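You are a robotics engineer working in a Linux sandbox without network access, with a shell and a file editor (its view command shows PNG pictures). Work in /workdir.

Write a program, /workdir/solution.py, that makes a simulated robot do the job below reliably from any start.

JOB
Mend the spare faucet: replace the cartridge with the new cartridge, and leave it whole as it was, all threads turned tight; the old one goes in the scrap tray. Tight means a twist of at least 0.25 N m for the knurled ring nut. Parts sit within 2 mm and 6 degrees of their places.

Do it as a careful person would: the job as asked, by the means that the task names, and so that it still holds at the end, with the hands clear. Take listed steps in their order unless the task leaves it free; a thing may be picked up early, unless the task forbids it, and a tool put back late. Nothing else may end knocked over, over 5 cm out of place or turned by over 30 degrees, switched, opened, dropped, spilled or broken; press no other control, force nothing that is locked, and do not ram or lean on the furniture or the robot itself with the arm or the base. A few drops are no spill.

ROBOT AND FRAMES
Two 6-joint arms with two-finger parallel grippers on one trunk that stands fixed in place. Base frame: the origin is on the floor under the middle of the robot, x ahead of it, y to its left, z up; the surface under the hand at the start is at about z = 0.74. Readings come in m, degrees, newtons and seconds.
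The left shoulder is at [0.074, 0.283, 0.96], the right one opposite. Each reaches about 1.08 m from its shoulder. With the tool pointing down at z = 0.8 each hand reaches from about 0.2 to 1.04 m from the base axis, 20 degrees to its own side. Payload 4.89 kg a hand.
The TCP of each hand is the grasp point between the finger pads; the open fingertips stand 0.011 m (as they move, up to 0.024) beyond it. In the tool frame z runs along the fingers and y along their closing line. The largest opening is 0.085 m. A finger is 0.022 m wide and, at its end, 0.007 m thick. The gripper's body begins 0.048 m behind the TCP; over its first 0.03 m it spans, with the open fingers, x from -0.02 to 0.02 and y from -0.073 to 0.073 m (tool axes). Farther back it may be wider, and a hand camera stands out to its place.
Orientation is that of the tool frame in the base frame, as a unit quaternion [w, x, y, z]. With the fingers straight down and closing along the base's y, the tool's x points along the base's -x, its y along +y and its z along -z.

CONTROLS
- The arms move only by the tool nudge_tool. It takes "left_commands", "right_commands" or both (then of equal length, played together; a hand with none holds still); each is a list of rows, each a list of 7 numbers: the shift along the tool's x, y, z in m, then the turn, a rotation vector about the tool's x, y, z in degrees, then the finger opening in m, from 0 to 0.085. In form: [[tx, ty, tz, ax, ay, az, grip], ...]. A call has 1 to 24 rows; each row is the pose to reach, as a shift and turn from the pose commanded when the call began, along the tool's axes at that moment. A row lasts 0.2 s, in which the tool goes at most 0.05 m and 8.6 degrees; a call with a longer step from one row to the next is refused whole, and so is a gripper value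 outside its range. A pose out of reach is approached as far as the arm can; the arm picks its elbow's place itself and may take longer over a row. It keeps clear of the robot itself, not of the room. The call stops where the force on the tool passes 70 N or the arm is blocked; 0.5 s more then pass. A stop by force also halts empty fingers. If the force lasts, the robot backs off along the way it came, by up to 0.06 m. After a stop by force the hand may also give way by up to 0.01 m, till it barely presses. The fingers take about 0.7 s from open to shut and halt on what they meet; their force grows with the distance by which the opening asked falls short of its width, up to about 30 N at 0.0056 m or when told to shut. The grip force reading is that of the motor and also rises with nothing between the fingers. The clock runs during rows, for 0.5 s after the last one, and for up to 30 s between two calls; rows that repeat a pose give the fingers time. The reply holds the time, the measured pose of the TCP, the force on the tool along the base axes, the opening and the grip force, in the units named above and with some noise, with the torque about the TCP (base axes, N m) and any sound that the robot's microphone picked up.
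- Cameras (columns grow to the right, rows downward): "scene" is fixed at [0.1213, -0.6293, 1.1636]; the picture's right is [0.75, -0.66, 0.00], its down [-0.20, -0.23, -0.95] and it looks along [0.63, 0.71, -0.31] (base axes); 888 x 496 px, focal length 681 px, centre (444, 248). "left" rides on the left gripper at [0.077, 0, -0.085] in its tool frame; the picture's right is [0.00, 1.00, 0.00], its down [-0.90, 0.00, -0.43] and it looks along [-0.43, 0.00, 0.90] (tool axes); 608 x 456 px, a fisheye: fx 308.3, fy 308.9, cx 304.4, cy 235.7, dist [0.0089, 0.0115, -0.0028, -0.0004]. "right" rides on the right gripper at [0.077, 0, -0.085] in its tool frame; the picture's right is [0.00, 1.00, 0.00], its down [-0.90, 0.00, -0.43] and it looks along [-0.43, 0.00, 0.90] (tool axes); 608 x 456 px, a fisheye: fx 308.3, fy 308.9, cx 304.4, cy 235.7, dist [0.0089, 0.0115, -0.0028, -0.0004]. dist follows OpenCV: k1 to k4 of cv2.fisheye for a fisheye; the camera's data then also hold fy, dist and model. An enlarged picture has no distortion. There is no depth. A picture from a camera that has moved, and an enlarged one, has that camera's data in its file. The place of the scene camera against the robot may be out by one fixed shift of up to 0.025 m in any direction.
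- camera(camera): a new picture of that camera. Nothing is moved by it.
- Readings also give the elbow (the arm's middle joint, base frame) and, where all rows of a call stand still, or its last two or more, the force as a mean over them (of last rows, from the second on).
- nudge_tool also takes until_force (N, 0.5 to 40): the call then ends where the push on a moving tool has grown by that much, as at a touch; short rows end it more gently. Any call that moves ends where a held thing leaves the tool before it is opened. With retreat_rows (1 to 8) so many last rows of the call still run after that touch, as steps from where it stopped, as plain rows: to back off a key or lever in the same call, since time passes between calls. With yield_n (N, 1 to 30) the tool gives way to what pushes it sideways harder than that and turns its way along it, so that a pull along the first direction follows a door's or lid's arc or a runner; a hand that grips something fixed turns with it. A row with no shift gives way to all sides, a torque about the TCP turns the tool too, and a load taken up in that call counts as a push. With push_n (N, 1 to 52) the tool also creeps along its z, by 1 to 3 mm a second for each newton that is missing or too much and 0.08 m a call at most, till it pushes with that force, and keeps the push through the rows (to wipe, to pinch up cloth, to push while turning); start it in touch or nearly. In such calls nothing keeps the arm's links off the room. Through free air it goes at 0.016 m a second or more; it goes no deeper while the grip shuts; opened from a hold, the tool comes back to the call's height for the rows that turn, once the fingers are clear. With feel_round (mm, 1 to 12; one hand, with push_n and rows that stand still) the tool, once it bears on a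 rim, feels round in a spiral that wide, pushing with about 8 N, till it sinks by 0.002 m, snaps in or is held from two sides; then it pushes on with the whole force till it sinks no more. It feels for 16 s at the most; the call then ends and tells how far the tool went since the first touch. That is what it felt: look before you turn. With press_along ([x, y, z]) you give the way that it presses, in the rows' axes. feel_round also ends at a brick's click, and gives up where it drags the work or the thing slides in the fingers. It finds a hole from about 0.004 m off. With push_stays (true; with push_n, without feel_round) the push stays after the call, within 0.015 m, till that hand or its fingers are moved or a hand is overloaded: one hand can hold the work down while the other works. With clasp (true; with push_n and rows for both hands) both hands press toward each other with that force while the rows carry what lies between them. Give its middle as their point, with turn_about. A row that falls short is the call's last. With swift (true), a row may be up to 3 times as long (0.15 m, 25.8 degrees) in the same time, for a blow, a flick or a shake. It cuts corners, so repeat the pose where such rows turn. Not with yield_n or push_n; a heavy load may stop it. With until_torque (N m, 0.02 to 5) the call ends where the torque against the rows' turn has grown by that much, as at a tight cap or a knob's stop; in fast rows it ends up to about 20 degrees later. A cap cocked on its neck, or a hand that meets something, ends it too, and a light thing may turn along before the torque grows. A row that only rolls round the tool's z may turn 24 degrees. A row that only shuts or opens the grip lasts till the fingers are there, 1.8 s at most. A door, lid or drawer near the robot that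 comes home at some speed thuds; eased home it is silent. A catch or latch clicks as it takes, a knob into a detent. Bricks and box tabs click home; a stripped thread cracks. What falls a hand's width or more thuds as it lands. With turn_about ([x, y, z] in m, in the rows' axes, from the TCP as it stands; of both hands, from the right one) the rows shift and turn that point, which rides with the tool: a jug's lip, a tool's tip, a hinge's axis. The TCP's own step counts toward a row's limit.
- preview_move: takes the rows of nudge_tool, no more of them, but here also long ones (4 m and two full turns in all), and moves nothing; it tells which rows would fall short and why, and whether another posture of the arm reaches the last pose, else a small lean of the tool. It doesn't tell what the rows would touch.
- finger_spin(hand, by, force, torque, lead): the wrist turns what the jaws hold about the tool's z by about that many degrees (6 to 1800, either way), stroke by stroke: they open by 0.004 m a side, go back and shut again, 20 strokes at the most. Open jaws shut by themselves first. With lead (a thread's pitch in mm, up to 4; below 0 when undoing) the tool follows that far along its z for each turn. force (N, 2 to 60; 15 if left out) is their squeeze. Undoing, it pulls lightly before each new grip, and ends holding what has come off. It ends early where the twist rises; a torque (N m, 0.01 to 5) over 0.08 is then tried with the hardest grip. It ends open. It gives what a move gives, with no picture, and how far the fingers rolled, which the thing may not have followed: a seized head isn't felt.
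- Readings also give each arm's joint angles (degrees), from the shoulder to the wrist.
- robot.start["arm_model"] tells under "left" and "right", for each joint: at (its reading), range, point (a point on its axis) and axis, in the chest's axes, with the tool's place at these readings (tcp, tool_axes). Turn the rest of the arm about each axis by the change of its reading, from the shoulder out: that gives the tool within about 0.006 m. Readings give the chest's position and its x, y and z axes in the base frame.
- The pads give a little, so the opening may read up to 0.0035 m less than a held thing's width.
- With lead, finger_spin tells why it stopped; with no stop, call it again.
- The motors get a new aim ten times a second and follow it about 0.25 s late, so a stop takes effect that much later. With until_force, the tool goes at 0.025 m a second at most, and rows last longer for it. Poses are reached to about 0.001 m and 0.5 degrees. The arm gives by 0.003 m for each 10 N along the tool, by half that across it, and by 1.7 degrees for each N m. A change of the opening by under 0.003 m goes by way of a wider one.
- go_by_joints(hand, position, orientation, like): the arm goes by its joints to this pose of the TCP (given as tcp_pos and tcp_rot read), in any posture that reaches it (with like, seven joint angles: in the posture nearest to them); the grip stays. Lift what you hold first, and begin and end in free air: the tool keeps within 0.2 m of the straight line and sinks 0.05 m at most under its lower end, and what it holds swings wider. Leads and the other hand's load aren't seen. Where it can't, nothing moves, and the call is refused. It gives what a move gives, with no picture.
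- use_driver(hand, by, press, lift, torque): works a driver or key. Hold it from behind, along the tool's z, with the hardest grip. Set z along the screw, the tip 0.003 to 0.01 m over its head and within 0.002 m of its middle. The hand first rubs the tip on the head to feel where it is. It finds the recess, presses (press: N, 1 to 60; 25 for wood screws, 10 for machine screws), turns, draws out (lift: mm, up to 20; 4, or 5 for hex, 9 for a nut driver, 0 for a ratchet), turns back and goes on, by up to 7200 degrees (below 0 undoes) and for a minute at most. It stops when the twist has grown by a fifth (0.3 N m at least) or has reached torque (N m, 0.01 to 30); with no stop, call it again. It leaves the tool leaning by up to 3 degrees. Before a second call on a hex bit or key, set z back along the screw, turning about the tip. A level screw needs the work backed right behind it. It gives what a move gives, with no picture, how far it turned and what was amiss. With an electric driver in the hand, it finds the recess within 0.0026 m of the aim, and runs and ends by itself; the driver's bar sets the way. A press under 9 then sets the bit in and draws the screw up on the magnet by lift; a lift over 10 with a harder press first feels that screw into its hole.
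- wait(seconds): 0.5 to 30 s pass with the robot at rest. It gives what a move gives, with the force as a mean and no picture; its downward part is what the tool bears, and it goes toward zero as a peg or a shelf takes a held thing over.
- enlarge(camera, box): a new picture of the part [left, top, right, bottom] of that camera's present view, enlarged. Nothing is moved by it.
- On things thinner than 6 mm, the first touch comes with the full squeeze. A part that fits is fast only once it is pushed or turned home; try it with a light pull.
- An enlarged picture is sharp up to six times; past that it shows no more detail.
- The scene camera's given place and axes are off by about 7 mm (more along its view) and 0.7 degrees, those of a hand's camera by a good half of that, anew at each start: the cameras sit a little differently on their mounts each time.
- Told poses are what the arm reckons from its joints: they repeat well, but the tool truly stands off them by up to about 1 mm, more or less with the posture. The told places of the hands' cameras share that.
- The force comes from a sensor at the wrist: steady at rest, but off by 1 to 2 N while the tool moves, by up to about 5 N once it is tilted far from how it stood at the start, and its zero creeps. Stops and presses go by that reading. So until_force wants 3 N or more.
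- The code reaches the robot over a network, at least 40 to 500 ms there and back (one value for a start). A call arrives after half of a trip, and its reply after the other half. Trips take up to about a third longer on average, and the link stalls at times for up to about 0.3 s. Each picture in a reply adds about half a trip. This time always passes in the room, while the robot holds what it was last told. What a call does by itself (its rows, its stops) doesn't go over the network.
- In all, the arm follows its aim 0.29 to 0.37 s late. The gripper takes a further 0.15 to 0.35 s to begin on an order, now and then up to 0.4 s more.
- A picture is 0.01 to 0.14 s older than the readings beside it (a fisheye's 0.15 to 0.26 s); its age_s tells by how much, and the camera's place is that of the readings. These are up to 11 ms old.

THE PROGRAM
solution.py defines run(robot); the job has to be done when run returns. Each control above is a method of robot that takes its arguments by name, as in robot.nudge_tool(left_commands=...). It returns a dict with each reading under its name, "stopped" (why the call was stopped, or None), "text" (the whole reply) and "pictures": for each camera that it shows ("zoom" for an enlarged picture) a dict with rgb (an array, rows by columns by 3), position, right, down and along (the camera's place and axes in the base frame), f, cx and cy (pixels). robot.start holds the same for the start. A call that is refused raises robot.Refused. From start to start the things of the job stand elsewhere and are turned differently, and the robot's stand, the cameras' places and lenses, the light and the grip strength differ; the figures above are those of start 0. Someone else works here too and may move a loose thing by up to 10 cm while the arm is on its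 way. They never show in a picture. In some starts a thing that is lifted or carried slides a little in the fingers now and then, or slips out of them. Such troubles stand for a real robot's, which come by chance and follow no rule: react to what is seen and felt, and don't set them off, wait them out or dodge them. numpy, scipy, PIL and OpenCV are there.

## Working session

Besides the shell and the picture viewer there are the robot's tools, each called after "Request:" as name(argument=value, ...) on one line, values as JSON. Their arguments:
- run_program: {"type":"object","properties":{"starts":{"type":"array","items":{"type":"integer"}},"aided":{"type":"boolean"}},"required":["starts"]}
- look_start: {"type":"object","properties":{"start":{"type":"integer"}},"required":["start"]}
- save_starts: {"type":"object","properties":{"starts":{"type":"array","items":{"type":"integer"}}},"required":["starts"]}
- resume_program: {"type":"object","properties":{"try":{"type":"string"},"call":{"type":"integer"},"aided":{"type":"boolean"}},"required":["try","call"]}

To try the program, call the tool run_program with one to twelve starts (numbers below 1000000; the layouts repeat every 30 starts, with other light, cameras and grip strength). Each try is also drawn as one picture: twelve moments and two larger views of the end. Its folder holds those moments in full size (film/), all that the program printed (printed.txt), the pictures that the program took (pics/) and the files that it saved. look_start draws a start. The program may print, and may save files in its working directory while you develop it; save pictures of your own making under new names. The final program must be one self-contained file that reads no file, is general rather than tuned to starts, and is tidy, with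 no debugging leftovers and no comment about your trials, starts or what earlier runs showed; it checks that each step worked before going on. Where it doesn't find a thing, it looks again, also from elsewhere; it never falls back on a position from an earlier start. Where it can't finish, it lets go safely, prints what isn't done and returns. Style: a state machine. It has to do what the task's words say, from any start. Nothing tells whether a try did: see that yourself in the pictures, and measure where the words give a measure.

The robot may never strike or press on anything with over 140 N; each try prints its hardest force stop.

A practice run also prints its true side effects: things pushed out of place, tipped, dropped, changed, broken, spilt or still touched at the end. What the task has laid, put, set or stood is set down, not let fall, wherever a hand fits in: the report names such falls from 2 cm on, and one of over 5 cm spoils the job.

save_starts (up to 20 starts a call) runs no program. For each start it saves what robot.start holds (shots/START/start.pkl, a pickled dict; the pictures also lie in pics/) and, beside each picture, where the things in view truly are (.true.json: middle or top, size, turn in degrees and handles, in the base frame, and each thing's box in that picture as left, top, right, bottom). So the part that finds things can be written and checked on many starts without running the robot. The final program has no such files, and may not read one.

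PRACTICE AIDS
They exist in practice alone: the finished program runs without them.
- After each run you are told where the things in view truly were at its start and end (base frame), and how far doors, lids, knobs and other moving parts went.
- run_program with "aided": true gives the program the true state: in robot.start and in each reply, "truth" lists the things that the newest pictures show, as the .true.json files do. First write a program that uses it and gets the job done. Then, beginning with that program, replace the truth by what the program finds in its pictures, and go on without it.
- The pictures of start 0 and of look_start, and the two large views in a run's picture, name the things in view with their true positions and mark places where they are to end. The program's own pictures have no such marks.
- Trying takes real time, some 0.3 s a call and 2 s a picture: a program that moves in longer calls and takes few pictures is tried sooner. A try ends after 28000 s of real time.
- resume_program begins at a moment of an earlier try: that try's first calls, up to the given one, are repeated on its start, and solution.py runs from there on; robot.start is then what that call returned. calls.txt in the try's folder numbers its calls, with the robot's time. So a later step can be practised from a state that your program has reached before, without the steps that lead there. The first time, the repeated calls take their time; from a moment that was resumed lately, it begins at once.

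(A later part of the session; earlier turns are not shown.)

```bash
cd /workdir && cat src/p7_job*
```

```text
# ---------------------------------------------------------------- the job

LOOKOUTS = [(0.66, 0.06), (0.66, 0.3), (0.68, -0.28), (0.45, 0.18), (0.45, -0.18), (0.8, 0.18), (0.8, -0.16),
            (0.5, 0.5), (0.5, -0.52), (0.8, 0.45), (0.8, -0.45), (0.36, 0.0)]
FIXTURES = [(LEAFLET, range(-18, 19, 3), (0.7, 1.02), (-0.25, 0.25)),
            (PARTS_TRAY, range(-24, 25, 3), (0.5, 0.95), (0.15, 0.6))]
ENGAGED = 900  # degrees of thread that the nut holds by, at the least
TIGHT = 0.45  # N m
HOLD_DOWN = 10  # N left on a snapped part, so that the opening fingers cannot pull it off
GIVE = 0.38 * MM  # for each N of push
PATIENCE = 16  # setbacks for each part


class Unfinished(Exception):
    """The job cannot be carried on."""


def box_round(point, radius):
    return point + grid((-radius, radius), (-radius, radius))


class Job:
    """A state machine: each state is a method that returns the next one."""

    def __init__(self, robot):
        readings = dict(robot.start)
        self.troubles = Setback, robot.Refused
        self.hands = [Hand(robot, side, readings) for side in ('left', 'right')]
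        self.hand = self.hands[1]
        self.faucet = self.tray = self.part = self.room = None
        self.fixtures = []
        self.fitted = [OLD, NUT, DOME, LEVER]
        self.places = {}
        self.hints = {}
        self.scrapped = False
        self.setbacks = collections.Counter()
        self.tried = []
        self.examined = []

    def run(self):
        state = self.choose
        while state:
            try:
                state = state()
            except self.troubles as trouble:
                print(f'{state.__name__}: {trouble}')
                state = self.recover(trouble)
            except Unfinished as trouble:
                print(f'Stopping: {trouble}.')
                state = self.finish

    # ------------------------------------------------------------ states

    def recover(self, trouble):
        """Books a setback, after which a loose part has to be looked for anew, and picks the next state."""
        self.setbacks[self.part] += 1
        if self.part in self.places:
            self.hints[self.part] = self.places.pop(self.part).p
        elif isinstance(trouble, Dropped):
            self.hints[self.part] = self.hand.pose.p
        if self.setbacks[self.part] > PATIENCE + 4:
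            return self.finish
        return self.park if self.hand.load else self.withdraw

    def withdraw(self):
        """Opens the empty fingers and backs them out."""
        hand = self.hand
        if hand.opening <= max(0, hand.width - MM):
            hand.fingers(min(0.085, hand.width + 0.02))
        hand.back_out(0.012)
        return self.choose

    def choose(self):
        """Picks the part that is next to be moved."""
        self.room = None
        if self.faucet is None:
            return self.look_round
        if OLD in self.fitted:
            astray = [part for part in ASSEMBLY[len(self.fitted):]
                      if part not in self.places or self.on_faucet(self.places[part])]
            self.part = astray[0] if astray else self.fitted[-1]
        elif not self.scrapped and self.setbacks[OLD] < PATIENCE:
            self.part = OLD
        elif self.fitted != ASSEMBLY:
            self.part = ASSEMBLY[len(self.fitted)]
        else:
            return self.inspect
        if self.setbacks[self.part] > PATIENCE:
            raise Unfinished(f'too many setbacks with the {self.part.name}')
        return self.grasp if self.part in self.fitted or self.part in self.places else self.search

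    def look_round(self):
        """Finds the faucet and the large things that the hands have to keep clear of."""
        view = next(self.lookouts(LOOKOUTS[0]))
        found = [(shape, fit_fixture(view, shape, *spans)) for shape, *spans in FIXTURES]
        self.fixtures = [(shape, pose) for shape, pose in found if pose]
        self.search_faucet()
        return self.choose

    def search(self):
        """Looks for the part: on the faucet if it was lost there, then all over the table."""
        part = self.part
        hint = self.hints.get(part, np.array(LOOKOUTS[1]))
        place = self.seen_on_faucet(part) if length(hint[:2] - self.faucet.p[:2]) < 0.05 else None
        guesses = (guess for view in self.lookouts(hint) for guess in self.likely_places(view, hint))
        place = place or next(filter(None, map(self.examine, guesses)), None)
        if place is None:
            self.examined = []
            self.setbacks[part] += PATIENCE // 3
            raise Setback(f'the {part.name} is nowhere to be seen')
        self.places[part] = place
        return self.choose

    def grasp(self):
        """Takes hold of a standing part from above, looking at it from there and again between the open fingers."""
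        part = self.part
        place = self.faucet * part.seat if part in self.fitted else self.places[part]
        hand = self.employ(place.p, prefer='right' if part is OLD else 'left')
        hand.opening, above = part.grip.opening, None
        for _ in range(5):
            goal = self.plan_grasp(place)
            if goal is None:
                return self.turn_up
            if above and length((goal.p - above.p)[:2]) < 0.01 and abs(wrap(tool_yaw(goal) - tool_yaw(above))) < 15:
                break
            above = goal.shifted(UP * max(TRAVEL - goal.p[2], 0.035))
            hand.travel(above)
            place = self.locate(place, [self.look_at(place)])
        else:
            raise Setback(f'the {part.name} does not keep its place')
        self.approach(goal)
        seen = self.locate(place, [self.look_at(place)])
        miss = (seen.p - place.p + goal.p - hand.pose.p) * [1, 1, 0]
        if length(miss) > 6 * MM or part.period and abs(wrap(seen.yaw - place.yaw, part.period)) > 10:
            raise Setback(f'the {part.name} is not between the fingers')
        if length(miss) > 1.2 * MM:
            hand.go(hand.pose.shifted(miss))
        backwards = part is LEVER and goal.R[:, 0] @ place.R[:, 0] > 0
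        self.shut_on(part.spare_grips[0] if backwards else part.grip, goal, place)
        return self.unscrew if part is NUT and self.on_faucet(place) else self.lift

    def turn_up(self):
        """Takes a part that lies badly, at such a slant that it can be set down better."""
        part = self.part
        self.setbacks[part] += 1
        hand = self.ready(self.plan_turning(self.hands)[0])
        self.room = self.look_for_room()
        place = self.locate(self.places[part], self.views_round(self.places[part]))
        _, grip, goal = self.plan_turning([hand])
        self.tried.append((hand, goal))
        hand.opening = grip.opening
        hand.travel((goal * Pose(-UP * APPROACH)).shifted(UP * 0.1))
        self.approach(goal)
        self.shut_on(grip, goal, place)
        return self.lift

    def unscrew(self):
        """Turns the nut off in long strokes, till a light pull finds it free."""
        hand = self.hand
        hand.load = None
        undone = 0 if NUT in self.fitted else ENGAGED
        for count in range(9):
            if undone >= ENGAGED and self.pulls_free():
                hand.take(NUT, NUT.grip, hand.grasp)
                return self.lift
            if count == 0:
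                self.break_loose()
            else:
                hand.fingers(0.058)
                hand.roll(hand.wrist(hand.pose) + WRIST)
                hand.fingers(0.0)
            stroke = WRIST - hand.wrist(hand.pose)
            hand.roll(-stroke, -PITCH * stroke / 360)
            undone += stroke
            if abs(hand.width - NUT.grip.width) > 3 * MM:
                raise Setback('the fingers have lost the nut')
        raise Setback('the nut does not come free')

    def lift(self):
        """Draws the part off gently, making sure that nothing else comes with it."""
        hand, part = self.hand, self.part
        start, before, fitted = hand.pose, hand.push, part in self.fitted
        if fitted:
            self.fitted.remove(part)
        self.places.pop(part, None)
        self.hints[part] = start.p
        if self.on_faucet(start * hand.grasp):
            hand.sink(-14 * MM)
            caught = hand.push - before < -6
        else:
            shift = way_out(part, start * hand.grasp, hand.grip, start, self.obstacles())
            hand.go(start.shifted(UP * 4 * MM), step=2 * MM, touch=4)
            aside = hand.pose if shift is None else hand.pose.shifted(shift * [1, 1, 0])
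            caught = hand.go(aside, aside.shifted(UP * 0.04), step=4 * MM, touch=5)
        if caught:
            hand.go(Pose([*hand.pose.p[:2], start.p[2]], start.R), step=2 * MM, touch=8)
            hand.release()
            if fitted:
                self.fitted.append(part)
            raise Setback(f'the {part.name} does not come away')
        hand.go(raised(hand.pose, LOW if self.room else TRAVEL), step=0.02)
        if hand.awkward or OLD in self.fitted:
            return self.park
        if part is OLD:
            return self.scrap
        return self.fit if hand.reaches(self.faucet.p) else self.park

    def park(self):
        """Sets the held part down on a free spot of the table, as near upright as the way it is held allows."""
        hand, part = self.hand, self.part
        (view, wish), self.room = self.room or self.look_for_room(), None
        self.see_load(hand.look(self.load_points()))
        stance = part.stances[stance_costs(part, hand.grip, hand.grasp).argmin() if hand.awkward else 0]
        place = plan_place(hand, stance, view, wish, self.obstacles())
        if place is None:
            raise Setback('there is no free spot on the table')
        self.set_down(place)
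        return self.withdraw

    def scrap(self):
        """Stands the old cartridge in the scrap tray, and looks that it stays there."""
        hand = self.hand
        for _ in range(4):
            aim = self.tray or self.search_tray()
            if length((hand.over(aim.p) - aim.p)[:2]) > 0.025:
                raise Setback('the scrap tray is out of reach')
            hand.travel(tool_pose(hand.over(aim.p)))
            self.tray = fit_tray(hand.look())
            if self.tray and length(self.tray.p - aim.p) < 0.01:
                self.see_load(hand.look(self.load_points()))
                held = hand.pose * hand.grasp
                self.set_down(Pose(hand.over(self.tray.p, TABLE), aligning(held.R[:, 2], UP) @ held.R))
                hand.back_out(0.012)
                self.see_scrap()
                return self.choose
        raise Setback('the scrap tray does not keep its place')

    def fit(self):
        """Lowers the held part onto the faucet, aiming anew and a little aside if it catches, and presses it home."""
        hand, part = self.hand, self.part
        for offset in ((0, 0), (0, 0), (1.5, 0), (-1.5, 0), (0, 1.5), (0, -1.5)):
            self.see_load(self.over_faucet())
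            held = hand.pose * hand.grasp
            twist = wrap(held.yaw - self.faucet.yaw, part.period) if part.period else 0.0
            seat = (self.faucet * part.seat).carry([offset[0] * MM, offset[1] * MM, THREAD * (part is NUT)])
            hand.clicks = []
            if self.slide_in(Pose(seat, about_z(-twist) @ aligning(held.R[:, 2], UP) @ held.R) * hand.grasp.inverse()):
                break
        else:
            raise Setback(f'the {part.name} does not go on')
        before, depth = hand.push, 0.0
        while depth == 0 or part.snaps and not hand.snapped and depth < 12 * MM:
            hand.sink(5 * MM)
            depth += 5 * MM
        press = hand.push - before
        if press < 3:
            raise Setback(f'there is nothing under the {part.name}')
        hand.sink(-GIVE * max(0, press - HOLD_DOWN * part.snaps))
        hand.release()
        self.hints[part] = self.faucet.p
        return self.tighten if part is NUT else self.check

    def tighten(self):
        """Runs the nut down with a light grip, then turns it tight in small steps."""
        hand = self.hand
        for _ in range(3):
            for _ in range(7):
                hand.roll(hand.wrist(hand.pose) - WRIST)
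                hand.fingers(NUT.grip.width - 3 * MM)
                hand.sink(1.5 * MM)
                snug = hand.roll(2 * WRIST, PITCH * WRIST / 180, rate=15, until_torque=0.15)
                hand.fingers(0.06)
                if snug:
                    break
                hand.sink(-1.5 * MM)
            else:
                break
            hand.roll(hand.wrist(hand.pose) - wrap(self.faucet.yaw - hand.heading(hand.pose.p)))
            if self.turn_tight():
                return self.check
        raise Setback('the nut does not turn tight')

    def check(self):
        """Makes sure that the part sits where it belongs."""
        hand, part = self.hand, self.part
        hand.back_out(0.02)
        place = self.seen_on_faucet(part)
        if place is None:
            raise Setback(f'the {part.name} is not on the faucet')
        off = (self.faucet * part.seat).inverse() * place
        askew = part.period and abs(wrap(off.yaw, part.period)) > 5
        loose = part.snaps and not hand.snapped and (hand.clicks or self.setbacks[part] < 4)
        if length(off.p) > 2.6 * MM or off.tilt > 4 or askew or loose:
            raise Setback(f'the {part.name} is not home')
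        self.fitted.append(part)
        return self.choose

    def inspect(self):
        """Makes sure that the old cartridge still stands in the tray."""
        self.part = OLD
        if self.scrapped:
            self.see_scrap()
        return self.finish

    def finish(self):
        """Lets go of everything, takes the hands away and tells what is left undone."""
        hand = self.hand
        for step in (self.park, self.park, self.lay_down, self.withdraw, hand.rest):
            try:
                if hand.load or step in (self.withdraw, hand.rest):
                    step()
            except self.troubles as trouble:
                self.setbacks[self.part] += 1
                print(f'While leaving: {trouble}')
        undone = [f'the {part.name} is not fitted anew' for part in ASSEMBLY
                  if OLD in self.fitted or part not in self.fitted]
        undone += ['the old cartridge is not in the scrap tray'] * (not self.in_tray())
        print('Not done: ' + '; '.join(undone) + '.' if undone else 'The faucet is mended.')
        return None

    # ------------------------------------------------------------ looking

    def variation(self):
        """0 at first, then 1 and -1 as setbacks come, so that a step isn't repeated in just the same way."""
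        return (self.setbacks[self.part] + 1) % 3 - 1

    def use(self, hand):
        """Makes way for that hand by taking the other one aside."""
        if hand is not self.hand:
            self.hand.rest()
            self.hand = hand
        return hand

    def ready(self, hand):
        """Brings in that hand, with its camera set true."""
< truncated lines 338-419 >
...) < SURE:
            raise Setback('the views of the faucet do not agree')
        hand.mount, self.faucet = mount(change), faucet(change)
        hand.roll(hand.wrist(hand.pose) - wrap(self.faucet.yaw - hand.heading(above)))

    def faucet_points(self, cover=None):
        """Points that span the faucet's stem and plate, with the part that may cover it."""
        hull = faucet_shape(self.fitted).hull
        points = self.faucet.carry(hull[hull[:, 0] > -0.086])
        if cover:
            points = np.vstack([points, (self.faucet * cover.seat).carry(cover.shape.hull[::3] * [0.3, 1, 1.5])])
        return points

    def load_points(self):
        hand = self.hand
        hull = hand.grasp.carry(hand.load.shape.hull)
        return hand.pose.carry(np.vstack([hull[np.abs(hull[:, 0]) < 0.045] + [dx, 0, 0] for dx in (-0.008, 0.008)]))

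    def see_faucet(self, view, cover=None):
        """Measures the faucet's place anew in that view; tells whether it is still there."""
        hand, screens = self.hand, view.screens
        if hand.load or cover:
            view.screens = screens + [(hand.load.shape, hand.pose * hand.grasp) if hand.load
                                      else (cover.shape, self.faucet * cover.seat)]
        score, pose = fit_faucet(view, faucet_shape(self.fitted), self.faucet, 0.02)
        if score > SURE:
            self.faucet = Pose([pose.p[0], pose.p[1], TABLE], pose.R)
            if len(self.fitted) == 1 and not cover:
                self.see_cartridge(view)
        view.screens = screens
        return score > SURE

    def see_cartridge(self, view):
        """Makes sure that a cartridge which no nut holds down has not been drawn out by mishap."""
        seat = self.faucet * NEW.seat
        view.screens = [*view.screens, (BODY, self.faucet)]
        _, _, in_sight = view.edges(CARTRIDGE, seat, 1.5 * MM)
        if in_sight > 0.4 and settle([view], CARTRIDGE, seat, [0.5, 0.5, 0.5, 0, 0, 2])[0] < 0.48:
            self.hints[self.fitted.pop()] = self.faucet.p
            raise Setback('the cartridge is no longer in the faucet')

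    def over_faucet(self, cover=None):
        """Brings the hand over the faucet, wherever that is now, and gives the picture from there."""
        hand = self.hand
        for _ in range(4):
            above = tool_pose(hand.over(self.faucet.p), self.faucet.yaw + (50 * self.variation() if cover else 0))
            hand.travel(above)
            points = self.faucet_points(cover)
            view = hand.look(np.vstack([points, self.load_points()]) if hand.load else points)
            if not self.see_faucet(view, cover):
                self.search_faucet()
                self.use(hand)
            elif length((self.faucet.p - above.p)[:2]) < 0.006:
                return view
        raise Setback('the hand does not get over the faucet')

    def seen_on_faucet(self, part):
        """The pose of a part that sits, or lies loose, on top of those that are fitted."""
        self.employ(self.faucet.p, prefer=self.hand.side).opening = part.grip.opening
        views = [self.over_faucet(cover=part)]
        views[0].screens.append((faucet_shape(self.fitted), self.faucet))
        seat = self.faucet * part.seat
        spread = [0.3, 0.3, 2, 1, 1, 2]
        found = seek(views, part.shape, [seat.shifted(UP * rise * MM) for rise in (0, 2, 4, 6)], 0, spread, 3)
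        if part.period:
            found = polish(views, part.shape, found, spread, lambda pose: turned(pose, (-2.5, 2.5)))
        if found[0] < 0.75:
            guesses = [seat.shifted(UP * rise, lean) * Pose(R=about_z(yaw))
                       for rise in np.linspace(5 * MM, part.entry + 3 * MM, 4) for yaw in part.yaws(30)
                       for lean in ((0, 0, 0), (12, 0, 0), (-12, 0, 0), (0, 12, 0), (0, -12, 0))]
            found = best([found, fit_part(views, part, guesses, 0.008, tilt=6, tries=6)])
        return found[1] if found[0] > SURE else None

    def see_load(self, view):
        """Measures how the part sits in the fingers, as it may have slid."""
        hand, part, views = self.hand, self.hand.load, [view]
        tool, spread = hand.pose, [2, 2, 0.7, 1, 2, 3]
        axes = tool.R[:, [0, 2, 1]] * [1, 1, -1]
        pad, known = Pose(UP * 0.012), tool * hand.grasp
        kept = settle(views, part.shape, known, spread, axes=axes)
        guesses = [tool * pad * Pose(R=turn([0, lean, 0])) * pad.inverse() * hand.grasp for lean in range(-24, 25, 6)]
        found = polish(views, part.shape, seek(views, part.shape, guesses, 0.012, spread, 4, axes), spread,
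                       restarts(view, part, tool.R[:, 1]), axes)
        score, pose = found if found[0] > kept[0] + 0.03 else kept
        slid = known.inverse() * pose
        if score > 0.55 and (length(slid.p) > 2.5 * MM or length(turn_vector(slid.R)) > 3):
            hand.grasp = tool.inverse() * pose

    def see_scrap(self):
        """Looks whether the old cartridge stands in the scrap tray."""
        self.scrapped, place = False, self.places[OLD]
        hand = self.employ(place.p, prefer='right')
        hand.travel(tool_pose(hand.over(place.p)))
        self.locate(place, [self.look_at(place)])
        self.tray = fit_tray(hand.look()) or self.tray
        self.scrapped = self.in_tray()
        if not self.scrapped:
            raise Setback('the old cartridge is not in the tray')

    def look_at(self, place):
        """An enlarged view of the part that is thought to be at that place."""
        if self.part in self.fitted:
            return self.hand.look(self.faucet_points())
        hull = place.carry(self.part.shape.hull)
        return self.hand.look(np.vstack([box_round(point, 0.018) for point in hull[::5]]), self.things()[:1])

    def views_round(self, place):
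        """Two enlarged views of the part, from either side of it."""
        hand, middle, yaw, views = self.hand, place.carry(self.part.middle), 60 * self.variation(), []
        hand.opening = 0.085
        for side in (hand.sign, -hand.sign):
            post = middle + about_z(yaw) @ [0, 0.07 * side, 0]
            hand.travel(tool_pose(hand.over(post, max(TRAVEL, middle[2] + 0.11)), yaw))
            views.append(hand.look(box_round(middle, self.part.radius + 0.015), self.things()[:1]))
        return views

    def locate(self, place, views):
        """Measures anew the part that is thought to be at that place."""
        part = self.part
        if part in self.fitted:
            if not self.see_faucet(views[0]):
                self.withdraw()
                self.search_faucet()
                raise Setback('the faucet is not where it was')
            return self.faucet * part.seat
        score, pose = fit_part(views, part, [place], 0.02, tilt=3 * (place.tilt > 3))
        if score < part.sure:
            raise Setback(f'the {part.name} is not where it was')
        self.places[part] = rested(part, pose)
        return self.places[part]

    def likely_places(self, view, hint):
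        """Poses in which the part may lie in a lookout's view, the best first; each blob is enlarged for that."""
        part, things = self.part, self.things()
        view.screens += things
        spots = [(strength - 0.2 * length(point[:2] - hint[:2]) - 0.3 * self.occupied(point), point)
                 for strength, point in blobs(view, things)
                 if sum(length((point - other)[:2]) < 0.03 for other in self.examined) < 2]
        found = []
        for _, point in ranked(spots)[:5]:
            zoom = self.hand.look(box_round(point, max(0.055, 2 * part.radius)), things[:1])
            score, pose = best(fit_rests([zoom], part, part.rests, point, max(0.035, part.radius)))
            if score > 0.38 and right_colour([zoom], part, pose):
                found.append((score, pose))
                if score > 0.68:
                    break
        return [pose for _, pose in distinct(found, 0.03, 2)]

    def examine(self, guess):
        """The pose of the part if two close views find it near the guess, else None."""
        part, middle = self.part, guess.carry(self.part.middle)
        self.examined.append(middle)
        nearest = min(self.hands, key=lambda hand: length((middle - hand.base)[:2]))
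        self.employ(nearest.over(middle), prefer=self.hand.side)
        views = self.views_round(guess)
        score, pose = identify(views, part, middle, 0.028)
        score *= right_colour(views, part, pose)
        if score > CERTAIN:
            self.examined.pop()
        return pose if score > (CERTAIN if self.occupied(pose.carry(part.middle)) else part.sure) else None

    def occupied(self, point):
        """Whether another part is known to lie there."""
        return any(np.hypot(*(place.carry(part.shape.hull) - point).T[:2]).min() < 0.015
                   for part, place in self.places.items())

    def on_faucet(self, place):
        return place.p[2] > TABLE + 0.075

    def in_tray(self):
        if self.tray is None or OLD not in self.places:
            return False
        return bool((np.abs(self.tray.local(self.places[OLD].carry(OLD.middle))[:2]) < [0.055, 0.045]).all())

    # ------------------------------------------------------------ handling

    def obstacles(self):
        """Points on all that is known to stand on the table, but for the part that is being moved."""
        parts = [(part.shape, place) for part, place in self.places.items() if part is not self.part]
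        return np.vstack([pose.carry(shape.hull) for shape, pose in self.things() + parts])

    def plan_grasp(self, place):
        """The tool's pose for taking the part from above, or None if it lies badly for that."""
        if self.part in self.fitted:
            return fitting_pose(self.part, place)
        if self.on_faucet(place):
            return plan_from_above(self.hand, self.part, place, np.empty((0, 3)), self.faucet.yaw)
        return plan_from_above(self.hand, self.part, place, self.obstacles(), 40 * self.variation())

    def plan_turning(self, hands):
        """A slanted grasp on the part, with the hand at work if it can, and unlike those already tried there."""
        def whim(hand, tool):
            repeats = sum(other is hand and length(pose.p - tool.p) < 0.02 and np.trace(pose.R.T @ tool.R) > 2.85
                          for other, pose in self.tried)
            return 15 * (hand is not self.hand) + 50 * repeats

        plan = plan_slanted(hands, self.part, self.places[self.part], self.obstacles(), whim)
        if plan is None:
            raise Setback(f'there is no room to take the {self.part.name}')
        return plan

    def approach(self, goal):
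        """Brings the open fingers round the part, feeling for anything in their way."""
        hand, raised = self.hand, goal.shifted(UP * 4 * MM)
        near = raised * Pose(-UP * min(APPROACH, hand.pose.p[2] - raised.p[2]))
        if hand.go(near, step=0.03, touch=6) or hand.go(raised, goal, step=3 * MM, touch=5):
            if length(hand.pose.p - goal.p) > 5 * MM:
                raise Setback(f'the fingers met something on the way to the {self.part.name}')
            hand.sink(-MM)

    def shut_on(self, grip, goal, place):
        """Shuts the fingers on the part, for whose place the tool's goal was planned."""
        hand = self.hand
        hand.fingers(0.0)
        if abs(hand.width - grip.width) > 3.5 * MM:
            raise Setback(f'the fingers did not shut on the {self.part.name}')
        reached = Pose([goal.p[0], goal.p[1], hand.pose.p[2]], goal.R)
        hand.take(self.part, grip, reached.inverse() * place)
        self.examined = []

    def set_down(self, place):
        """Lowers the held part till the surface at that place bears it, and lets go."""
        hand, part = self.hand, self.part
        goal = place * hand.grasp.inverse()
        hand.travel(goal.shifted(UP * 0.04), self.obstacles())
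        touched = (hand.go(goal.shifted(UP * 0.012), step=0.005, touch=5)
                   or hand.go(goal.shifted(-UP * 0.012), step=1.5 * MM, touch=4))
        if not touched or hand.pose.p[2] > goal.p[2] + (0.02 if hand.awkward else 0.009):
            raise Setback(f'the {part.name} did not come to stand')
        self.hints[part] = place.p
        if not hand.awkward:
            self.places[part] = Pose([*(hand.pose * hand.grasp).p[:2], place.p[2]], place.R)
        hand.release()

    def lay_down(self):
        """Lowers the held part onto whatever is under it, and lets go."""
        self.hand.go(self.hand.pose.shifted(UP * (TABLE - self.hand.pose.p[2])), step=3 * MM, touch=4)
        self.hand.release()

    def slide_in(self, goal):
        """Lowers the held part toward its seat; backs out and tells so if it stays on a rim."""
        hand = self.hand
        start = goal.shifted(UP * (self.part.entry + 7 * MM))
        hand.go(start, step=0.008)
        hand.go(start)
        for _ in range(5):
            hand.go(Pose([*hand.pose.p[:2], goal.p[2] - 3 * MM], goal.R), step=1.5 * MM, touch=4)
            height = hand.pose.p[2]
            if height < goal.p[2] + 3 * MM:
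                return True
            hand.sink(4 * MM)
            if hand.pose.p[2] > height - 1.5 * MM:
                break
        hand.go(hand.pose.shifted(UP * (start.p[2] - hand.pose.p[2])), step=2.5 * MM)
        return False

    def break_loose(self):
        """Starts the tight nut slowly, bearing down on it so that the faucet does not turn along."""
        hand = self.hand
        for press in (4 * MM, 7 * MM, 10 * MM):
            hand.sink(press)
            hand.roll(-12, rate=2)
            hand.roll(-6, rate=6)
            loose = abs(hand.twist) < 0.2
            hand.sink(-press)
            if loose:
                break

    def pulls_free(self):
        """Whether the nut follows a light pull; if not, the hand eases off again."""
        hand, before = self.hand, self.hand.push
        hand.sink(-3 * MM)
        free = hand.push - before > -2.5
        if not free:
            hand.sink(3 * MM)
        return free

    def turn_tight(self):
        """Grips the snug nut hard and turns it by small steps till the twist is well over the least asked."""
        hand = self.hand
        if not self.see_faucet(hand.look(self.faucet_points(NUT)), NUT):
            raise Setback('the faucet is not where it was')
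        hand.go(Pose(fitting_pose(NUT, self.faucet * NUT.seat).p, hand.pose.R))
        idle = hand.twist
        hand.fingers(0.0)
        hand.sink(5 * MM)
        most = 0.0
        for _ in range(10):
            hand.roll(3)
            twists = [hand.twist]
            for _ in range(2):
                hand.wait()
                twists.append(hand.twist)
            most = max(most, np.median(twists) - idle)
            if most > TIGHT:
                break
        hand.fingers(0.06)
        hand.sink(-5 * MM)
        return most > 0.33


def run(robot):
    Job(robot).run()
```

```bash
cd /workdir && sed -n 335,425p src/p7_job.py
```

```text
    def ready(self, hand):
        """Brings in that hand, with its camera set true."""
        if self.use(hand).mount is None:
            self.calibrate()
        return hand

    def employ(self, point, prefer):
        """Brings in a hand that reaches the point."""
        hands = [hand for hand in self.hands if hand.reaches(point)]
        if not hands:
            raise Setback('neither hand reaches that far')
        return self.ready(max(hands, key=lambda hand: hand.side == prefer))

    def things(self):
        """The (shape, pose) of the faucet, the fixtures and the scrap tray, as far as they are known."""
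        things = [(faucet_shape(self.fitted), self.faucet), *self.fixtures, (SCRAP_TRAY, self.tray)]
        return [(shape, pose) for shape, pose in things if pose]

    def lookouts(self, hint):
        """Views of the table from one place after another, those near the hint first."""
        for x, y in sorted(LOOKOUTS, key=lambda post: length(np.subtract(post, hint[:2]))):
            post = tool_pose([x, y, LOOKOUT])
            if not self.hand.load:
                self.use(self.hands[y < 0]).opening = 0.085
            if self.hand.reaches(post.p):
                self.hand.travel(post)
                view = self.hand.look()
                self.tray = fit_tray(view) or self.tray
                yield view

    def look_for_room(self):
        """A view of the table before the faucet, and the place there where a part is best set down."""
        hand = self.hand
        wish = np.array([max(0.44, self.faucet.p[0] - 0.21), 0.5 * self.faucet.p[1] + 0.07 * self.variation(), TABLE])
        hand.travel(tool_pose(hand.over(wish + [0.03, 0, 0], TRAVEL if hand.load and not hand.awkward else HIGH)))
        return hand.look(screens=[(hand.load.shape, hand.pose * hand.grasp)] if hand.load else []), wish

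    def search_faucet(self):
        shape = faucet_shape(self.fitted)
        rests = turned(Pose(UP * TABLE), range(0, 360, 10))
        shifts = grid(np.arange(0.4, 0.98, 0.008), np.arange(-0.35, 0.42, 0.008))
        for view in self.lookouts(self.faucet.p if self.faucet else LOOKOUTS[0]):
            for guess in scan(view, shape, rests, shifts, 0.008, 6):
                score, pose = seek([view], shape, turned(guess, (-5, 0, 5)), 0.012, [6, 6, 6, 0, 0, 4], 1)
                if score > 0.5:
                    score, pose = fit_faucet(self.hand.look(pose.carry(shape.hull)), shape, pose, 0.01, doubt=6)
                    if score > 0.55:
                        self.faucet = Pose([pose.p[0], pose.p[1], TABLE], pose.R)
                        return
        raise Unfinished('the faucet is nowhere to be seen')

    def search_tray(self):
        for _ in self.lookouts(LOOKOUTS[2]):
            if self.tray:
                return self.tray
        self.setbacks[OLD] += PATIENCE // 3
        raise Setback('the scrap tray is nowhere to be seen')

    def calibrate(self):
        """Finds how the camera truly sits on the hand, from three views round the faucet."""
        hand, shape = self.hand, faucet_shape(self.fitted)
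        above = hand.over(self.faucet.p, TRAVEL + 0.015)
        hand.travel(tool_pose(above, hand.heading(above)))
        views, seen = [], []
        for angle in (0, 85, -170):
            hand.roll(angle)
            views.append(hand.look(self.faucet.carry(shape.hull)))
            score, pose = fit_faucet(views[-1], shape, self.faucet, 0.025, doubt=8)
            if score < 0.5:
                self.search_faucet()
                raise Setback('the faucet is not where it was')
            seen.append(pose)
        slopes = np.vstack([np.c_[-view.told.R, np.eye(3)[:, :2]] for view in views])
        *shift, x, y = np.linalg.lstsq(slopes, np.concatenate([pose.p - UP * TABLE for pose in seen]), rcond=None)[0]

        def mount(change):
            return Pose(shift + change[:3], turn(change[3:6]))

        def faucet(change):
            return Pose([x + change[6], y + change[7], TABLE], about_z(change[8]) @ seen[0].R)

        change = adjust(lambda c: [(view, view.told * mount(c), shape, faucet(c)) for view in views],
                        [3 * MM] * 3 + [0.4] * 3 + [3 * MM, 3 * MM, 1], np.array([3, 2.5, 2, 1.5, 1, 0.7, 0.6]) * MM)
        if min(match([view], shape, faucet(change)) for view in views) < SURE:
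            raise Setback('the views of the faucet do not agree')
        hand.mount, self.faucet = mount(change), faucet(change)
        hand.roll(hand.wrist(hand.pose) - wrap(self.faucet.yaw - hand.heading(above)))

    def faucet_points(self, cover=None):
        """Points that span the faucet's stem and plate, with the part that may cover it."""
```

```bash
cd /workdir && cat src/p5_hand.py src/p6_plan.py
```

```text
# ---------------------------------------------------------------- the hands

DOWN = np.diag([-1.0, 1.0, -1.0])
LOW, TRAVEL, HIGH, LOOKOUT = (TABLE + height for height in (0.08, 0.2, 0.26, 0.34))
APPROACH = 0.05
REACH, ACROSS = 0.888, 55
WRIST = 162


class Setback(Exception):
    """A step didn't work and may be tried again."""


class Dropped(Setback):
    """The held part has left the fingers."""


def tool_pose(position, yaw=0.0, lean=(0, 0, 0)):
    """A tool pose with the fingers down, turned by yaw and then tipped by the rotation vector lean."""
    return Pose(position, turn(lean) @ about_z(yaw) @ DOWN)


def tool_lean(pose):
    return turn_vector(aligning(-UP, pose.R[:, 2]))


def tool_yaw(pose):
    return bearing(turn(-tool_lean(pose)) @ -pose.R[:, 0])


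def raised(pose, level):
    return pose.shifted(UP * max(0, level - pose.p[2]))


def finger_blocks(width):
    """Spans in mm of the palm and the fingers in the tool frame."""
    half, tip = width / MM / 2, 24 - 13 * (width / 0.085) ** 2.8
    blocks = [((-21, 21), (-73, 73), (-90, -46))]
    for side in (-1, 1):
        for x, inner, outer, end in ((11.5, half - 0.5, half + 8, tip), (14, half + 6, half + 20, tip - 20),
                                     (20, half + 4, min(73, half + 38), tip - 42)):
            blocks.append(((-x, x), sorted((side * inner, side * outer)), (-60, end)))
    return blocks


@functools.lru_cache
def hand_blocks(width):
    """Spans in m of the fingers, the palm, the wrist and the camera."""
    return np.array(finger_blocks(width) + [((-42, 42), (-45, 45), (-90, -76)), ((40, 102), (-25, 25), (-90, -72))]) * MM


@functools.lru_cache
def hand_corners(grip):
    """The corners of the hand, both shut on that grip and open."""
    return np.array([corner for width in (grip.width, grip.opening) for block in hand_blocks(width)
                     for corner in itertools.product(block[0], block[1], block[2, 1:])])


def clearance(tool, width, points):
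    """The gap between points and the hand as it comes along its z to that pose."""
    spans, local = hand_blocks(width), tool.local(points)[:, None]
    gaps = np.maximum(np.maximum(spans[:, :2, 0] - local[..., :2], local[..., :2] - spans[:, :2, 1]), 0)
    return np.hypot(gaps[..., 0], gaps[..., 1])[local[..., 2] < spans[:, 2, 1]].min(initial=1.0)


class Hand:
    """One arm with its gripper and camera."""

    def __init__(self, robot, side, readings):
        self.robot, self.side, self.readings = robot, side, readings
        self.sign = 1 if side == 'left' else -1
        self.base = np.add(robot.start['chest position'], robot.start['arm_model'][side]['point'][0])
        self.lens = View(robot.start['pictures'][side])
        self.bracket = self.pose.inverse() * self.lens.told
        self.mount = None
        self.opening = 0.085
        self.load = self.grip = self.grasp = self.grasp_width = None
        self.clicks = []

    # ------------------------------------------------------------ readings and reach

    def read(self, name):
        return np.array(self.readings[f'{self.side}_{name}'], float)

    @property
    def pose(self):
        w, x, y, z = self.read('tcp_rot')
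        return Pose(self.read('tcp_pos'), Rotation.from_quat([x, y, z, w]).as_matrix())

    @property
    def width(self):
        return float(self.read('width'))

    @property
    def push(self):
        return float(self.read('contact_force')[2])

    @property
    def twist(self):
        return float(self.read('ft_torque')[2])

    @property
    def snapped(self):
        """Whether a part was last heard to snap on rather than to pop off."""
        return self.clicks[-1:] == ['snap']

    @property
    def awkward(self):
        """Whether it holds a part otherwise than by the grip for fitting."""
        return bool(self.load) and self.grip is not self.load.grip

    def heading(self, point):
        """The bearing of the arm's plane with the wrist over that point."""
        line = (point - self.base)[:2]
        return bearing(line) + self.sign * math.degrees(math.asin(0.133 / max(length(line), 0.2)))

    def posture(self, pose):
        """The axes of the arm's plane, and the centres of the wrist's outer and inner joint, for a tool pose."""
        outer = pose.p - 0.242 * pose.R[:, 2]
        plane = about_z(self.heading(outer))
        link = np.cross(pose.R[:, 2], plane[:, 1])
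        return plane, outer, outer - 0.1 * link / length(link)

    def wrist(self, pose):
        """How far the wrist is rolled from the middle of its range in that pose."""
        _, outer, inner = self.posture(pose)
        return bearing((inner - outer) @ pose.R)

    def manages(self, pose, obstacles):
        """Whether the arm can take up the pose, with its wrist clear of the table, the obstacles and the other arm."""
        plane, outer, inner = self.posture(pose)
        forearm = inner + self.sign * 0.133 * plane[:, 1]
        return (0.25 < length(forearm - self.base) < 0.812 and abs(self.wrist(pose)) < 145
                and inner[2] > TABLE + 0.11 and outer[0] > 0.22 and self.sign * outer[1] > -0.2
                and self.sign * bearing(outer - self.base) > length(tool_lean(pose)) - 112
                and all(np.linalg.norm(obstacles - joint, axis=1).min() > 0.085 for joint in (outer, inner, forearm)))

    def passes(self, start, goal, obstacles):
        """Whether the hand and its load get from one pose to the other well clear of the table and the obstacles."""
        outline = np.vstack([hand_corners(self.grip), self.grasp.carry(self.load.shape.hull[::3])])
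        around = cKDTree(obstacles)
        return all(pose.carry(outline)[:, 2].min() > TABLE + 0.025 and self.manages(pose, obstacles)
                   and min(around.query(pose.carry(outline))[0].min(), clearance(pose, self.grip.width, obstacles)) > 0.025
                   for pose in [start, *self.line(start, goal, 0.015)])

    def rehearse(self, *goals):
        """Whether the robot's own preview finds the way through these goals within the arm's reach."""
        start = self.pose
        lines = [self.line(*ends, 0.05) for ends in zip((start, *goals), goals)]
        stride = math.ceil(sum(map(len, lines)) / (24 - len(lines)))
        steps = [start.inverse() * pose for line in lines for pose in line[::-stride][::-1]]
        reply = self.robot.preview_move(**self.commands((step.p, turn_vector(step.R)) for step in steps))
        return 'fall short' not in reply['text']

    def attains(self, tool):
        """Whether the arm gets down to that pose along its fingers, and straight up from it."""
        near = tool * Pose(-UP * APPROACH)
        return self.rehearse(raised(self.pose, HIGH), raised(near, HIGH), near, tool, raised(tool, HIGH))

    def reaches(self, point):
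        line = (point - self.base)[:2]
        return 0.25 < length(line) < REACH and self.sign * bearing(line) > -ACROSS

    def over(self, point, height=TRAVEL):
        """The place at that height and within reach that is nearest to being over the point."""
        line = (point - self.base)[:2]
        toward = about_z(self.sign * max(self.sign * bearing(line), 1 - ACROSS))[:2, 0]
        return np.append(self.base[:2] + toward * np.clip(line @ toward, 0.28, REACH - 0.002), height)

    # ------------------------------------------------------------ moving

    def note(self, reply):
        self.readings.update(reply)
        self.clicks += re.findall('snap|pop', ' '.join(re.findall('heard.*', reply['text'])))
        if self.load and self.width < self.grasp_width / 2:
            part, self.load = self.load, None
            raise Dropped(f'the {part.name} slipped out of the fingers')
        return reply

    def commands(self, rows):
        return {f'{self.side}_commands': [[*map(float, (*shift, *spin, self.opening))] for shift, spin in rows]}

    def play(self, rows, **options):
        """Plays rows of (shift, turn); tells whether a touch or a twist ended them."""
        reply = self.note(self.robot.nudge_tool(**self.commands(rows), **options))
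        if reply['stopped'] and not options:
            raise Setback(f"the {self.side} arm was stopped: {reply['stopped']}")
        return bool(reply['stopped'])

    def wait(self):
        self.note(self.robot.wait(seconds=0.5))

    def line(self, start, goal, step):
        """Poses that lead to the goal, the way round that the wrist can turn."""
        (yaw, lean), (goal_yaw, goal_lean) = ((tool_yaw(pose), tool_lean(pose)) for pose in (start, goal))
        before, after = (bearing(self.posture(pose)[0][:, 0]) + self.wrist(pose) for pose in (start, goal))
        swing = after - before + wrap(goal_yaw - yaw - after + before)
        count = math.ceil(max(length(goal.p - start.p) / step, (abs(swing) + length(goal_lean - lean)) / 8, 0.5))
        return [tool_pose(start.p + t * (goal.p - start.p), yaw + t * swing, lean + t * (goal_lean - lean))
                for t in np.arange(1, count + 1) / count]

    def go(self, *goals, step=0.035, touch=None):
        """Moves through the goals; tells whether it touched something on the way."""
        start = self.pose
        path = [pose for ends in zip((start, *goals), goals) for pose in self.line(*ends, step)]
        while path:
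            steps = [start.inverse() * pose for pose in path[:24]]
            rows = list(itertools.takewhile(lambda row: length(row[1]) < 165, ((s.p, turn_vector(s.R)) for s in steps)))
            if self.play(rows, **({'until_force': touch} if touch else {})):
                return True
            start, path = path[len(rows) - 1], path[len(rows):]
        if length(self.pose.p - goals[-1].p) > 0.012:
            raise Setback(f'the {self.side} arm fell short of its goal')
        return False

    def travel(self, goal, obstacles=None):
        """Moves to the goal at a height at which nothing is in the way; if the obstacles are given, as low as may be."""
        ends = self.pose, goal
        level = HIGH if self.awkward or any(length(tool_lean(pose)) > 30 for pose in ends) else TRAVEL
        if obstacles is not None:
            level = next((low for low in np.arange(LOW, level, 0.02)
                          if self.passes(*(raised(pose, low) for pose in ends), obstacles)), level)
        vias = [raised(pose, level) for pose in ends if pose.p[2] < level - 0.006]
        self.go(*vias, goal, step=0.025 if self.load else 0.04)

    def sink(self, depth, step=2.5 * MM):
        """Lowers the commanded pose (raises it if below zero), also against a contact, and lets the force settle."""
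        count = max(1, math.ceil(abs(depth) / step))
        shift = -depth * self.pose.R[2]
        self.play([(shift * min(1, k / count), (0, 0, 0)) for k in range(1, count + 3)])

    def back_out(self, step):
        """Draws back along the fingers, as far as the arm can go on upward from there."""
        if self.pose.p[2] < TRAVEL - 0.006:
            backs = [self.pose * Pose(-UP * min(way, TRAVEL - self.pose.p[2])) for way in (APPROACH, APPROACH / 2, 0)]
            back = next((back for back in backs[:-1] if self.rehearse(back, raised(back, TRAVEL))), backs[-1])
            self.go(back, raised(back, TRAVEL), step=step)

    def roll(self, angle, advance=0.0, rate=24, **options):
        """Rolls about the tool's z, clockwise from above, and goes along it."""
        count = max(1, math.ceil(abs(angle) / rate))
        return self.play([((0, 0, advance * k / count), (0, 0, angle * k / count)) for k in range(1, count + 1)],
                         **options)

    def fingers(self, opening):
        self.opening = opening
        self.play([((0, 0, 0), (0, 0, 0))])

    def take(self, part, grip, grasp):
        """Notes that the fingers hold the part by that grip; grasp is its pose in the tool frame."""
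        self.load, self.grip, self.grasp, self.grasp_width = part, grip, grasp, self.width

    def release(self):
        """Lets go in two steps, so that a round part comes to rest between the fingers."""
        self.load = None
        self.fingers(self.width + 6 * MM)
        self.fingers(self.grip.opening)

    def rest(self):
        self.travel(tool_pose([0.5, 0.44 * self.sign, LOOKOUT]))

    def look(self, points=None, screens=()):
        """The camera's whole view, or an enlarged one of those points; screens may stand before what it is to show."""
        self.wait()
        if points is None:
            picture = self.note(self.robot.camera(camera=self.side))['pictures'][self.side]
        else:
            uv = self.lens.project(points, self.pose * self.bracket * (self.mount or Pose()))
            middle, half = (uv.min(0) + uv.max(0)) / 2, np.clip(np.ptp(uv, axis=0).max() / 2 + 10, 55, 228)
            corner = np.clip(middle - half, 0, self.lens.size - 2 * half)
            box = [int(value) for value in (*corner, *(corner + 2 * half))]
            picture = self.note(self.robot.enlarge(camera=self.side, box=box))['pictures']['zoom']
        fingers = Shape(*[Block(*spans, 'none') for spans in finger_blocks(self.width)])
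        return View(picture, self.mount, [(fingers, self.pose), *screens])


# ---------------------------------------------------------------- planning grasps
# Costs are on one scale, on which a degree of needless turning counts about one.

PAD = 15 * MM
PAD_SPOTS = grid(np.arange(-8, 9, 4), [0], [12, 16, 20]) * MM
RISES = grid([0], [0], np.arange(0.01, 0.12, 0.01))


def cheapest(options, surcharge, works=lambda option: True):
    """The option that works at the least total among (cost, option) pairs; the surcharge is worked out as needed."""
    least, chosen = math.inf, None
    for cost, option in sorted(options, key=lambda pair: pair[0]):
        if cost >= least:
            break
        total = cost + surcharge(option)
        if total < least and works(option):
            least, chosen = total, option
    return chosen


def crowding(gap):
    return math.inf if gap < 2.5 * MM else 2e4 * max(0, 0.012 - gap)


def fitting_pose(part, place, spin=0):
    """The tool's pose for holding the part from straight above it."""
    return place * Pose(part.grip.point + UP * PAD, about_z(spin) @ DOWN)


def way_out(part, place, grip, tool, obstacles):
    """The least shift that takes a held part and the hand from under the obstacles so that they can rise, or None."""
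    load = ConvexHull(place.carry(part.shape.hull))
    faces = np.unique(load.equations.round(4), axis=0)
    close = obstacles[(obstacles[:, 2] > load.min_bound[2] + MM) & (np.linalg.norm(obstacles - tool.p, axis=1) < 0.2)]

    def outside(step):
        return ((close - step) @ faces[:, :3].T + faces[:, 3]).max(1).min(initial=1.0)

    def gap(step):
        return min(outside(step) + slack, clearance(tool.shifted(step), grip.width, close))

    def surcharge(shift):
        way = [*np.linspace(0, shift, 2 + int(length(shift) / 0.008))[1:], *(shift + rise for rise in RISES)]
        gaps = np.array(list(itertools.takewhile(lambda width: width > 0.5 * MM, map(gap, way))))
        return 1e4 * np.maximum(0, 0.008 - gaps).sum() if len(gaps) == len(way) else math.inf

    slack = max(0, 1.5 * MM - outside(0))
    shifts = [about_z(side) @ [way * MM, 0, 4 * MM] for way in range(10, 71, 15) for side in range(0, 360, 20)]
    return cheapest([(1000 * length(shift), shift) for shift in [UP * 4 * MM, *shifts]], surcharge)


def plan_from_above(hand, part, place, obstacles, yaw):
    """A tool pose on a standing part, clear of the obstacles and turned from that yaw as little as may be, or None."""
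    spins = np.arange(0, 360, 180) if part.period else np.arange(0, 360, 15) + yaw - place.yaw
    tools = [fitting_pose(part, place, spin) for spin in spins if place.tilt < 35]
    options = [(abs(wrap(tool_yaw(tool) - yaw)) + 400 * abs(tool.R[2, 1])
                + 200 * (part is LEVER and tool.R[:, 0] @ place.R[:, 0] > 0), tool)
               for tool in tools if abs(hand.wrist(tool)) < WRIST + 6]
    return cheapest(options, lambda tool: crowding(clearance(tool, part.grip.opening, obstacles)),
                    lambda tool: way_out(part, place, part.grip, tool, obstacles) is not None)


def stance_costs(part, grip, grasp):
    """How poor each of the part's stances is for setting it down when it is held so."""
    tool, ups = grasp.inverse(), part.stance_ups
    gap = (tool.carry(hand_corners(grip)) @ ups.T).min(0) + part.stance_heights - TABLE
    part_tilt, tool_tilt = np.degrees(np.arccos(np.clip([ups[:, 2], -ups @ tool.R[:, 2]], -1, 1)))
    return (1.5 * part_tilt + (tool_tilt / 10) ** 2 + 30 * np.maximum(0, tool_tilt - 65)
            + 4e4 * np.maximum(0, 2 * MM - gap))


def closing_lines(grip, place):
    """The nearly level directions in which the fingers can shut on that grip."""
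    axis = place.R[:, 2]
    if grip.line is None:
        lines = [turn(axis * angle) @ about_z(bearing(axis))[:, 1] for angle in range(0, 360, 15)]
    else:
        lines = [place.R @ grip.line * side for side in (-1, 1)]
    return [line for line in lines if abs(line[2]) < 0.5]


def slanted_grasps(part, place):
    """(cost, (grip, tool pose)) for all ways to hold a lying part that keep the hand off what it lies on."""
    floor = min(place.carry(part.shape.hull)[:, 2].min(), TABLE + 0.012) + 1.5 * MM
    for grip in part.spare_grips:
        for line, pitch in itertools.product(closing_lines(grip, place), range(-65, 66, 5)):
            level = about_z(bearing(line) - 90)
            axes = aligning(level[:, 1], line) @ level @ DOWN @ turn([0, pitch, 0])
            for pad in PAD_SPOTS:
                tool = Pose(place.carry(grip.point) - axes @ pad, axes)
                if tool.carry(hand_corners(grip))[:, 2].min() > floor:
                    strain = (pitch / 10) ** 2 + 40 * abs(line[2]) + 2.5 * length(pad - UP * PAD) / MM
                    yield strain + stance_costs(part, grip, tool.inverse() * place).min(), (grip, tool)


def fits_round(part, place, grip, tool):
    """Whether the hand touches the part only with its pads."""
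    return clearance(tool, grip.width + 3 * MM, place.carry(part.shape.hull)) > 0


def access(hand, grip, tool, obstacles, margin=0.0):
    """The cost of bringing the open hand down and along its fingers to that pose, or back from it."""
    near = tool * Pose(-UP * APPROACH)
    if not all(hand.manages(pose, obstacles) for pose in (tool, near, raised(near, HIGH))):
        return math.inf
    close = obstacles[np.linalg.norm(obstacles - tool.p, axis=1) < 0.3]
    way = [tool, *(near.shifted(UP * rise) for rise in (0.02, 0.045, 0.07, 0.1))]
    return crowding(min(clearance(pose, grip.opening, close) for pose in way) - margin)


def plan_slanted(hands, part, place, obstacles, whim):
    """The (hand, grip, tool pose) that lets a badly lying part be set down best, or None; whim(hand, tool) adds cost."""
    def works(plan):
        return way_out(part, place, *plan[1:], obstacles) is not None and (len(hands) > 1 or plan[0].attains(plan[2]))

    options = [(cost + whim(hand, tool), (hand, grip, tool))
               for cost, (grip, tool) in slanted_grasps(part, place) for hand in hands]
    return cheapest(options, lambda plan: access(*plan, obstacles) if fits_round(part, place, *plan[1:]) else math.inf,
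                    works)


def sequels(part, stance):
    """A few unlike (grip, tool pose) among the best for turning the part further up from that stance."""
    found, limit = [], math.inf
    for cost, (grip, tool) in sorted(slanted_grasps(part, stance), key=lambda pair: pair[0]):
        if cost < limit and all(np.trace(tool.R.T @ other.R) < 1.5 for _, other in found):
            if fits_round(part, stance, grip, tool):
                found.append((grip, tool))
                limit = min(limit, cost + 20)
    return found


def plan_place(hand, stance, view, wish, obstacles):
    """A pose in that stance for the hand's load: on bare table near the wished place, with room to take it again."""
    part, to_tool, lying = hand.load, hand.grasp.inverse(), stance.tilt > 80
    view.field()
    relief = cv2.dilate(view.relief, np.ones((3, 3)))
    hull = stance.carry(part.shape.hull)[::3] * [1, 1, 0]
    patch = grid(*[np.arange(-0.15, 0.15, 0.004)] * 2)
    patch = patch[cKDTree(hull).query(patch)[0] < 0.035] + UP * TABLE
    around, room = cKDTree(obstacles * [1, 1, 0]), 0.04 if stance.tilt < 5 else 0.06
    following = sequels(part, stance) if lying else []

    def retakes(spot):
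        return (spot * pose for grip, pose in following if access(hand, grip, spot * pose, obstacles) == 0)

    def works(spot):
        return hand.attains(spot * stance * to_tool) and (not lying or any(map(hand.attains, retakes(spot))))

    def surcharge(spot):
        tool, uv = spot * stance * to_tool, view.project(spot.carry(patch))
        if not (view.shows(uv).all() and hand.manages(tool, obstacles) and (not lying or any(retakes(spot)))):
            return math.inf
        return (1500 * max(0, np.percentile(sample(relief, uv), 98) - 0.05)
                + 5e3 * max(0, room - around.query(spot.carry(hull))[0].min())
                + access(hand, hand.grip, tool, obstacles, margin=0.008)
                + 1000 * max(0, view.screened(spot.carry(patch[::8])).mean() - 0.1))

    options = []
    for yaw in range(-180, 180, 10):
        tool = Pose(wish * [1, 1, 0], about_z(yaw)) * stance * to_tool
        cost = 0.4 * abs(hand.wrist(tool)) + 100 * abs(tool.R[0, 2]) + abs(yaw) * (part is LEVER and stance.tilt < 5)
        options += [(cost + 300 * length((spot - wish)[:2]) + 600 * max(0, 0.44 - spot[0]), Pose(spot, about_z(yaw)))
                    for spot in grid(np.arange(0.36, 0.66, 0.02), np.arange(-0.28, 0.29, 0.02))]
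    spot = cheapest(options, surcharge, works)
    return spot and spot * stance
```

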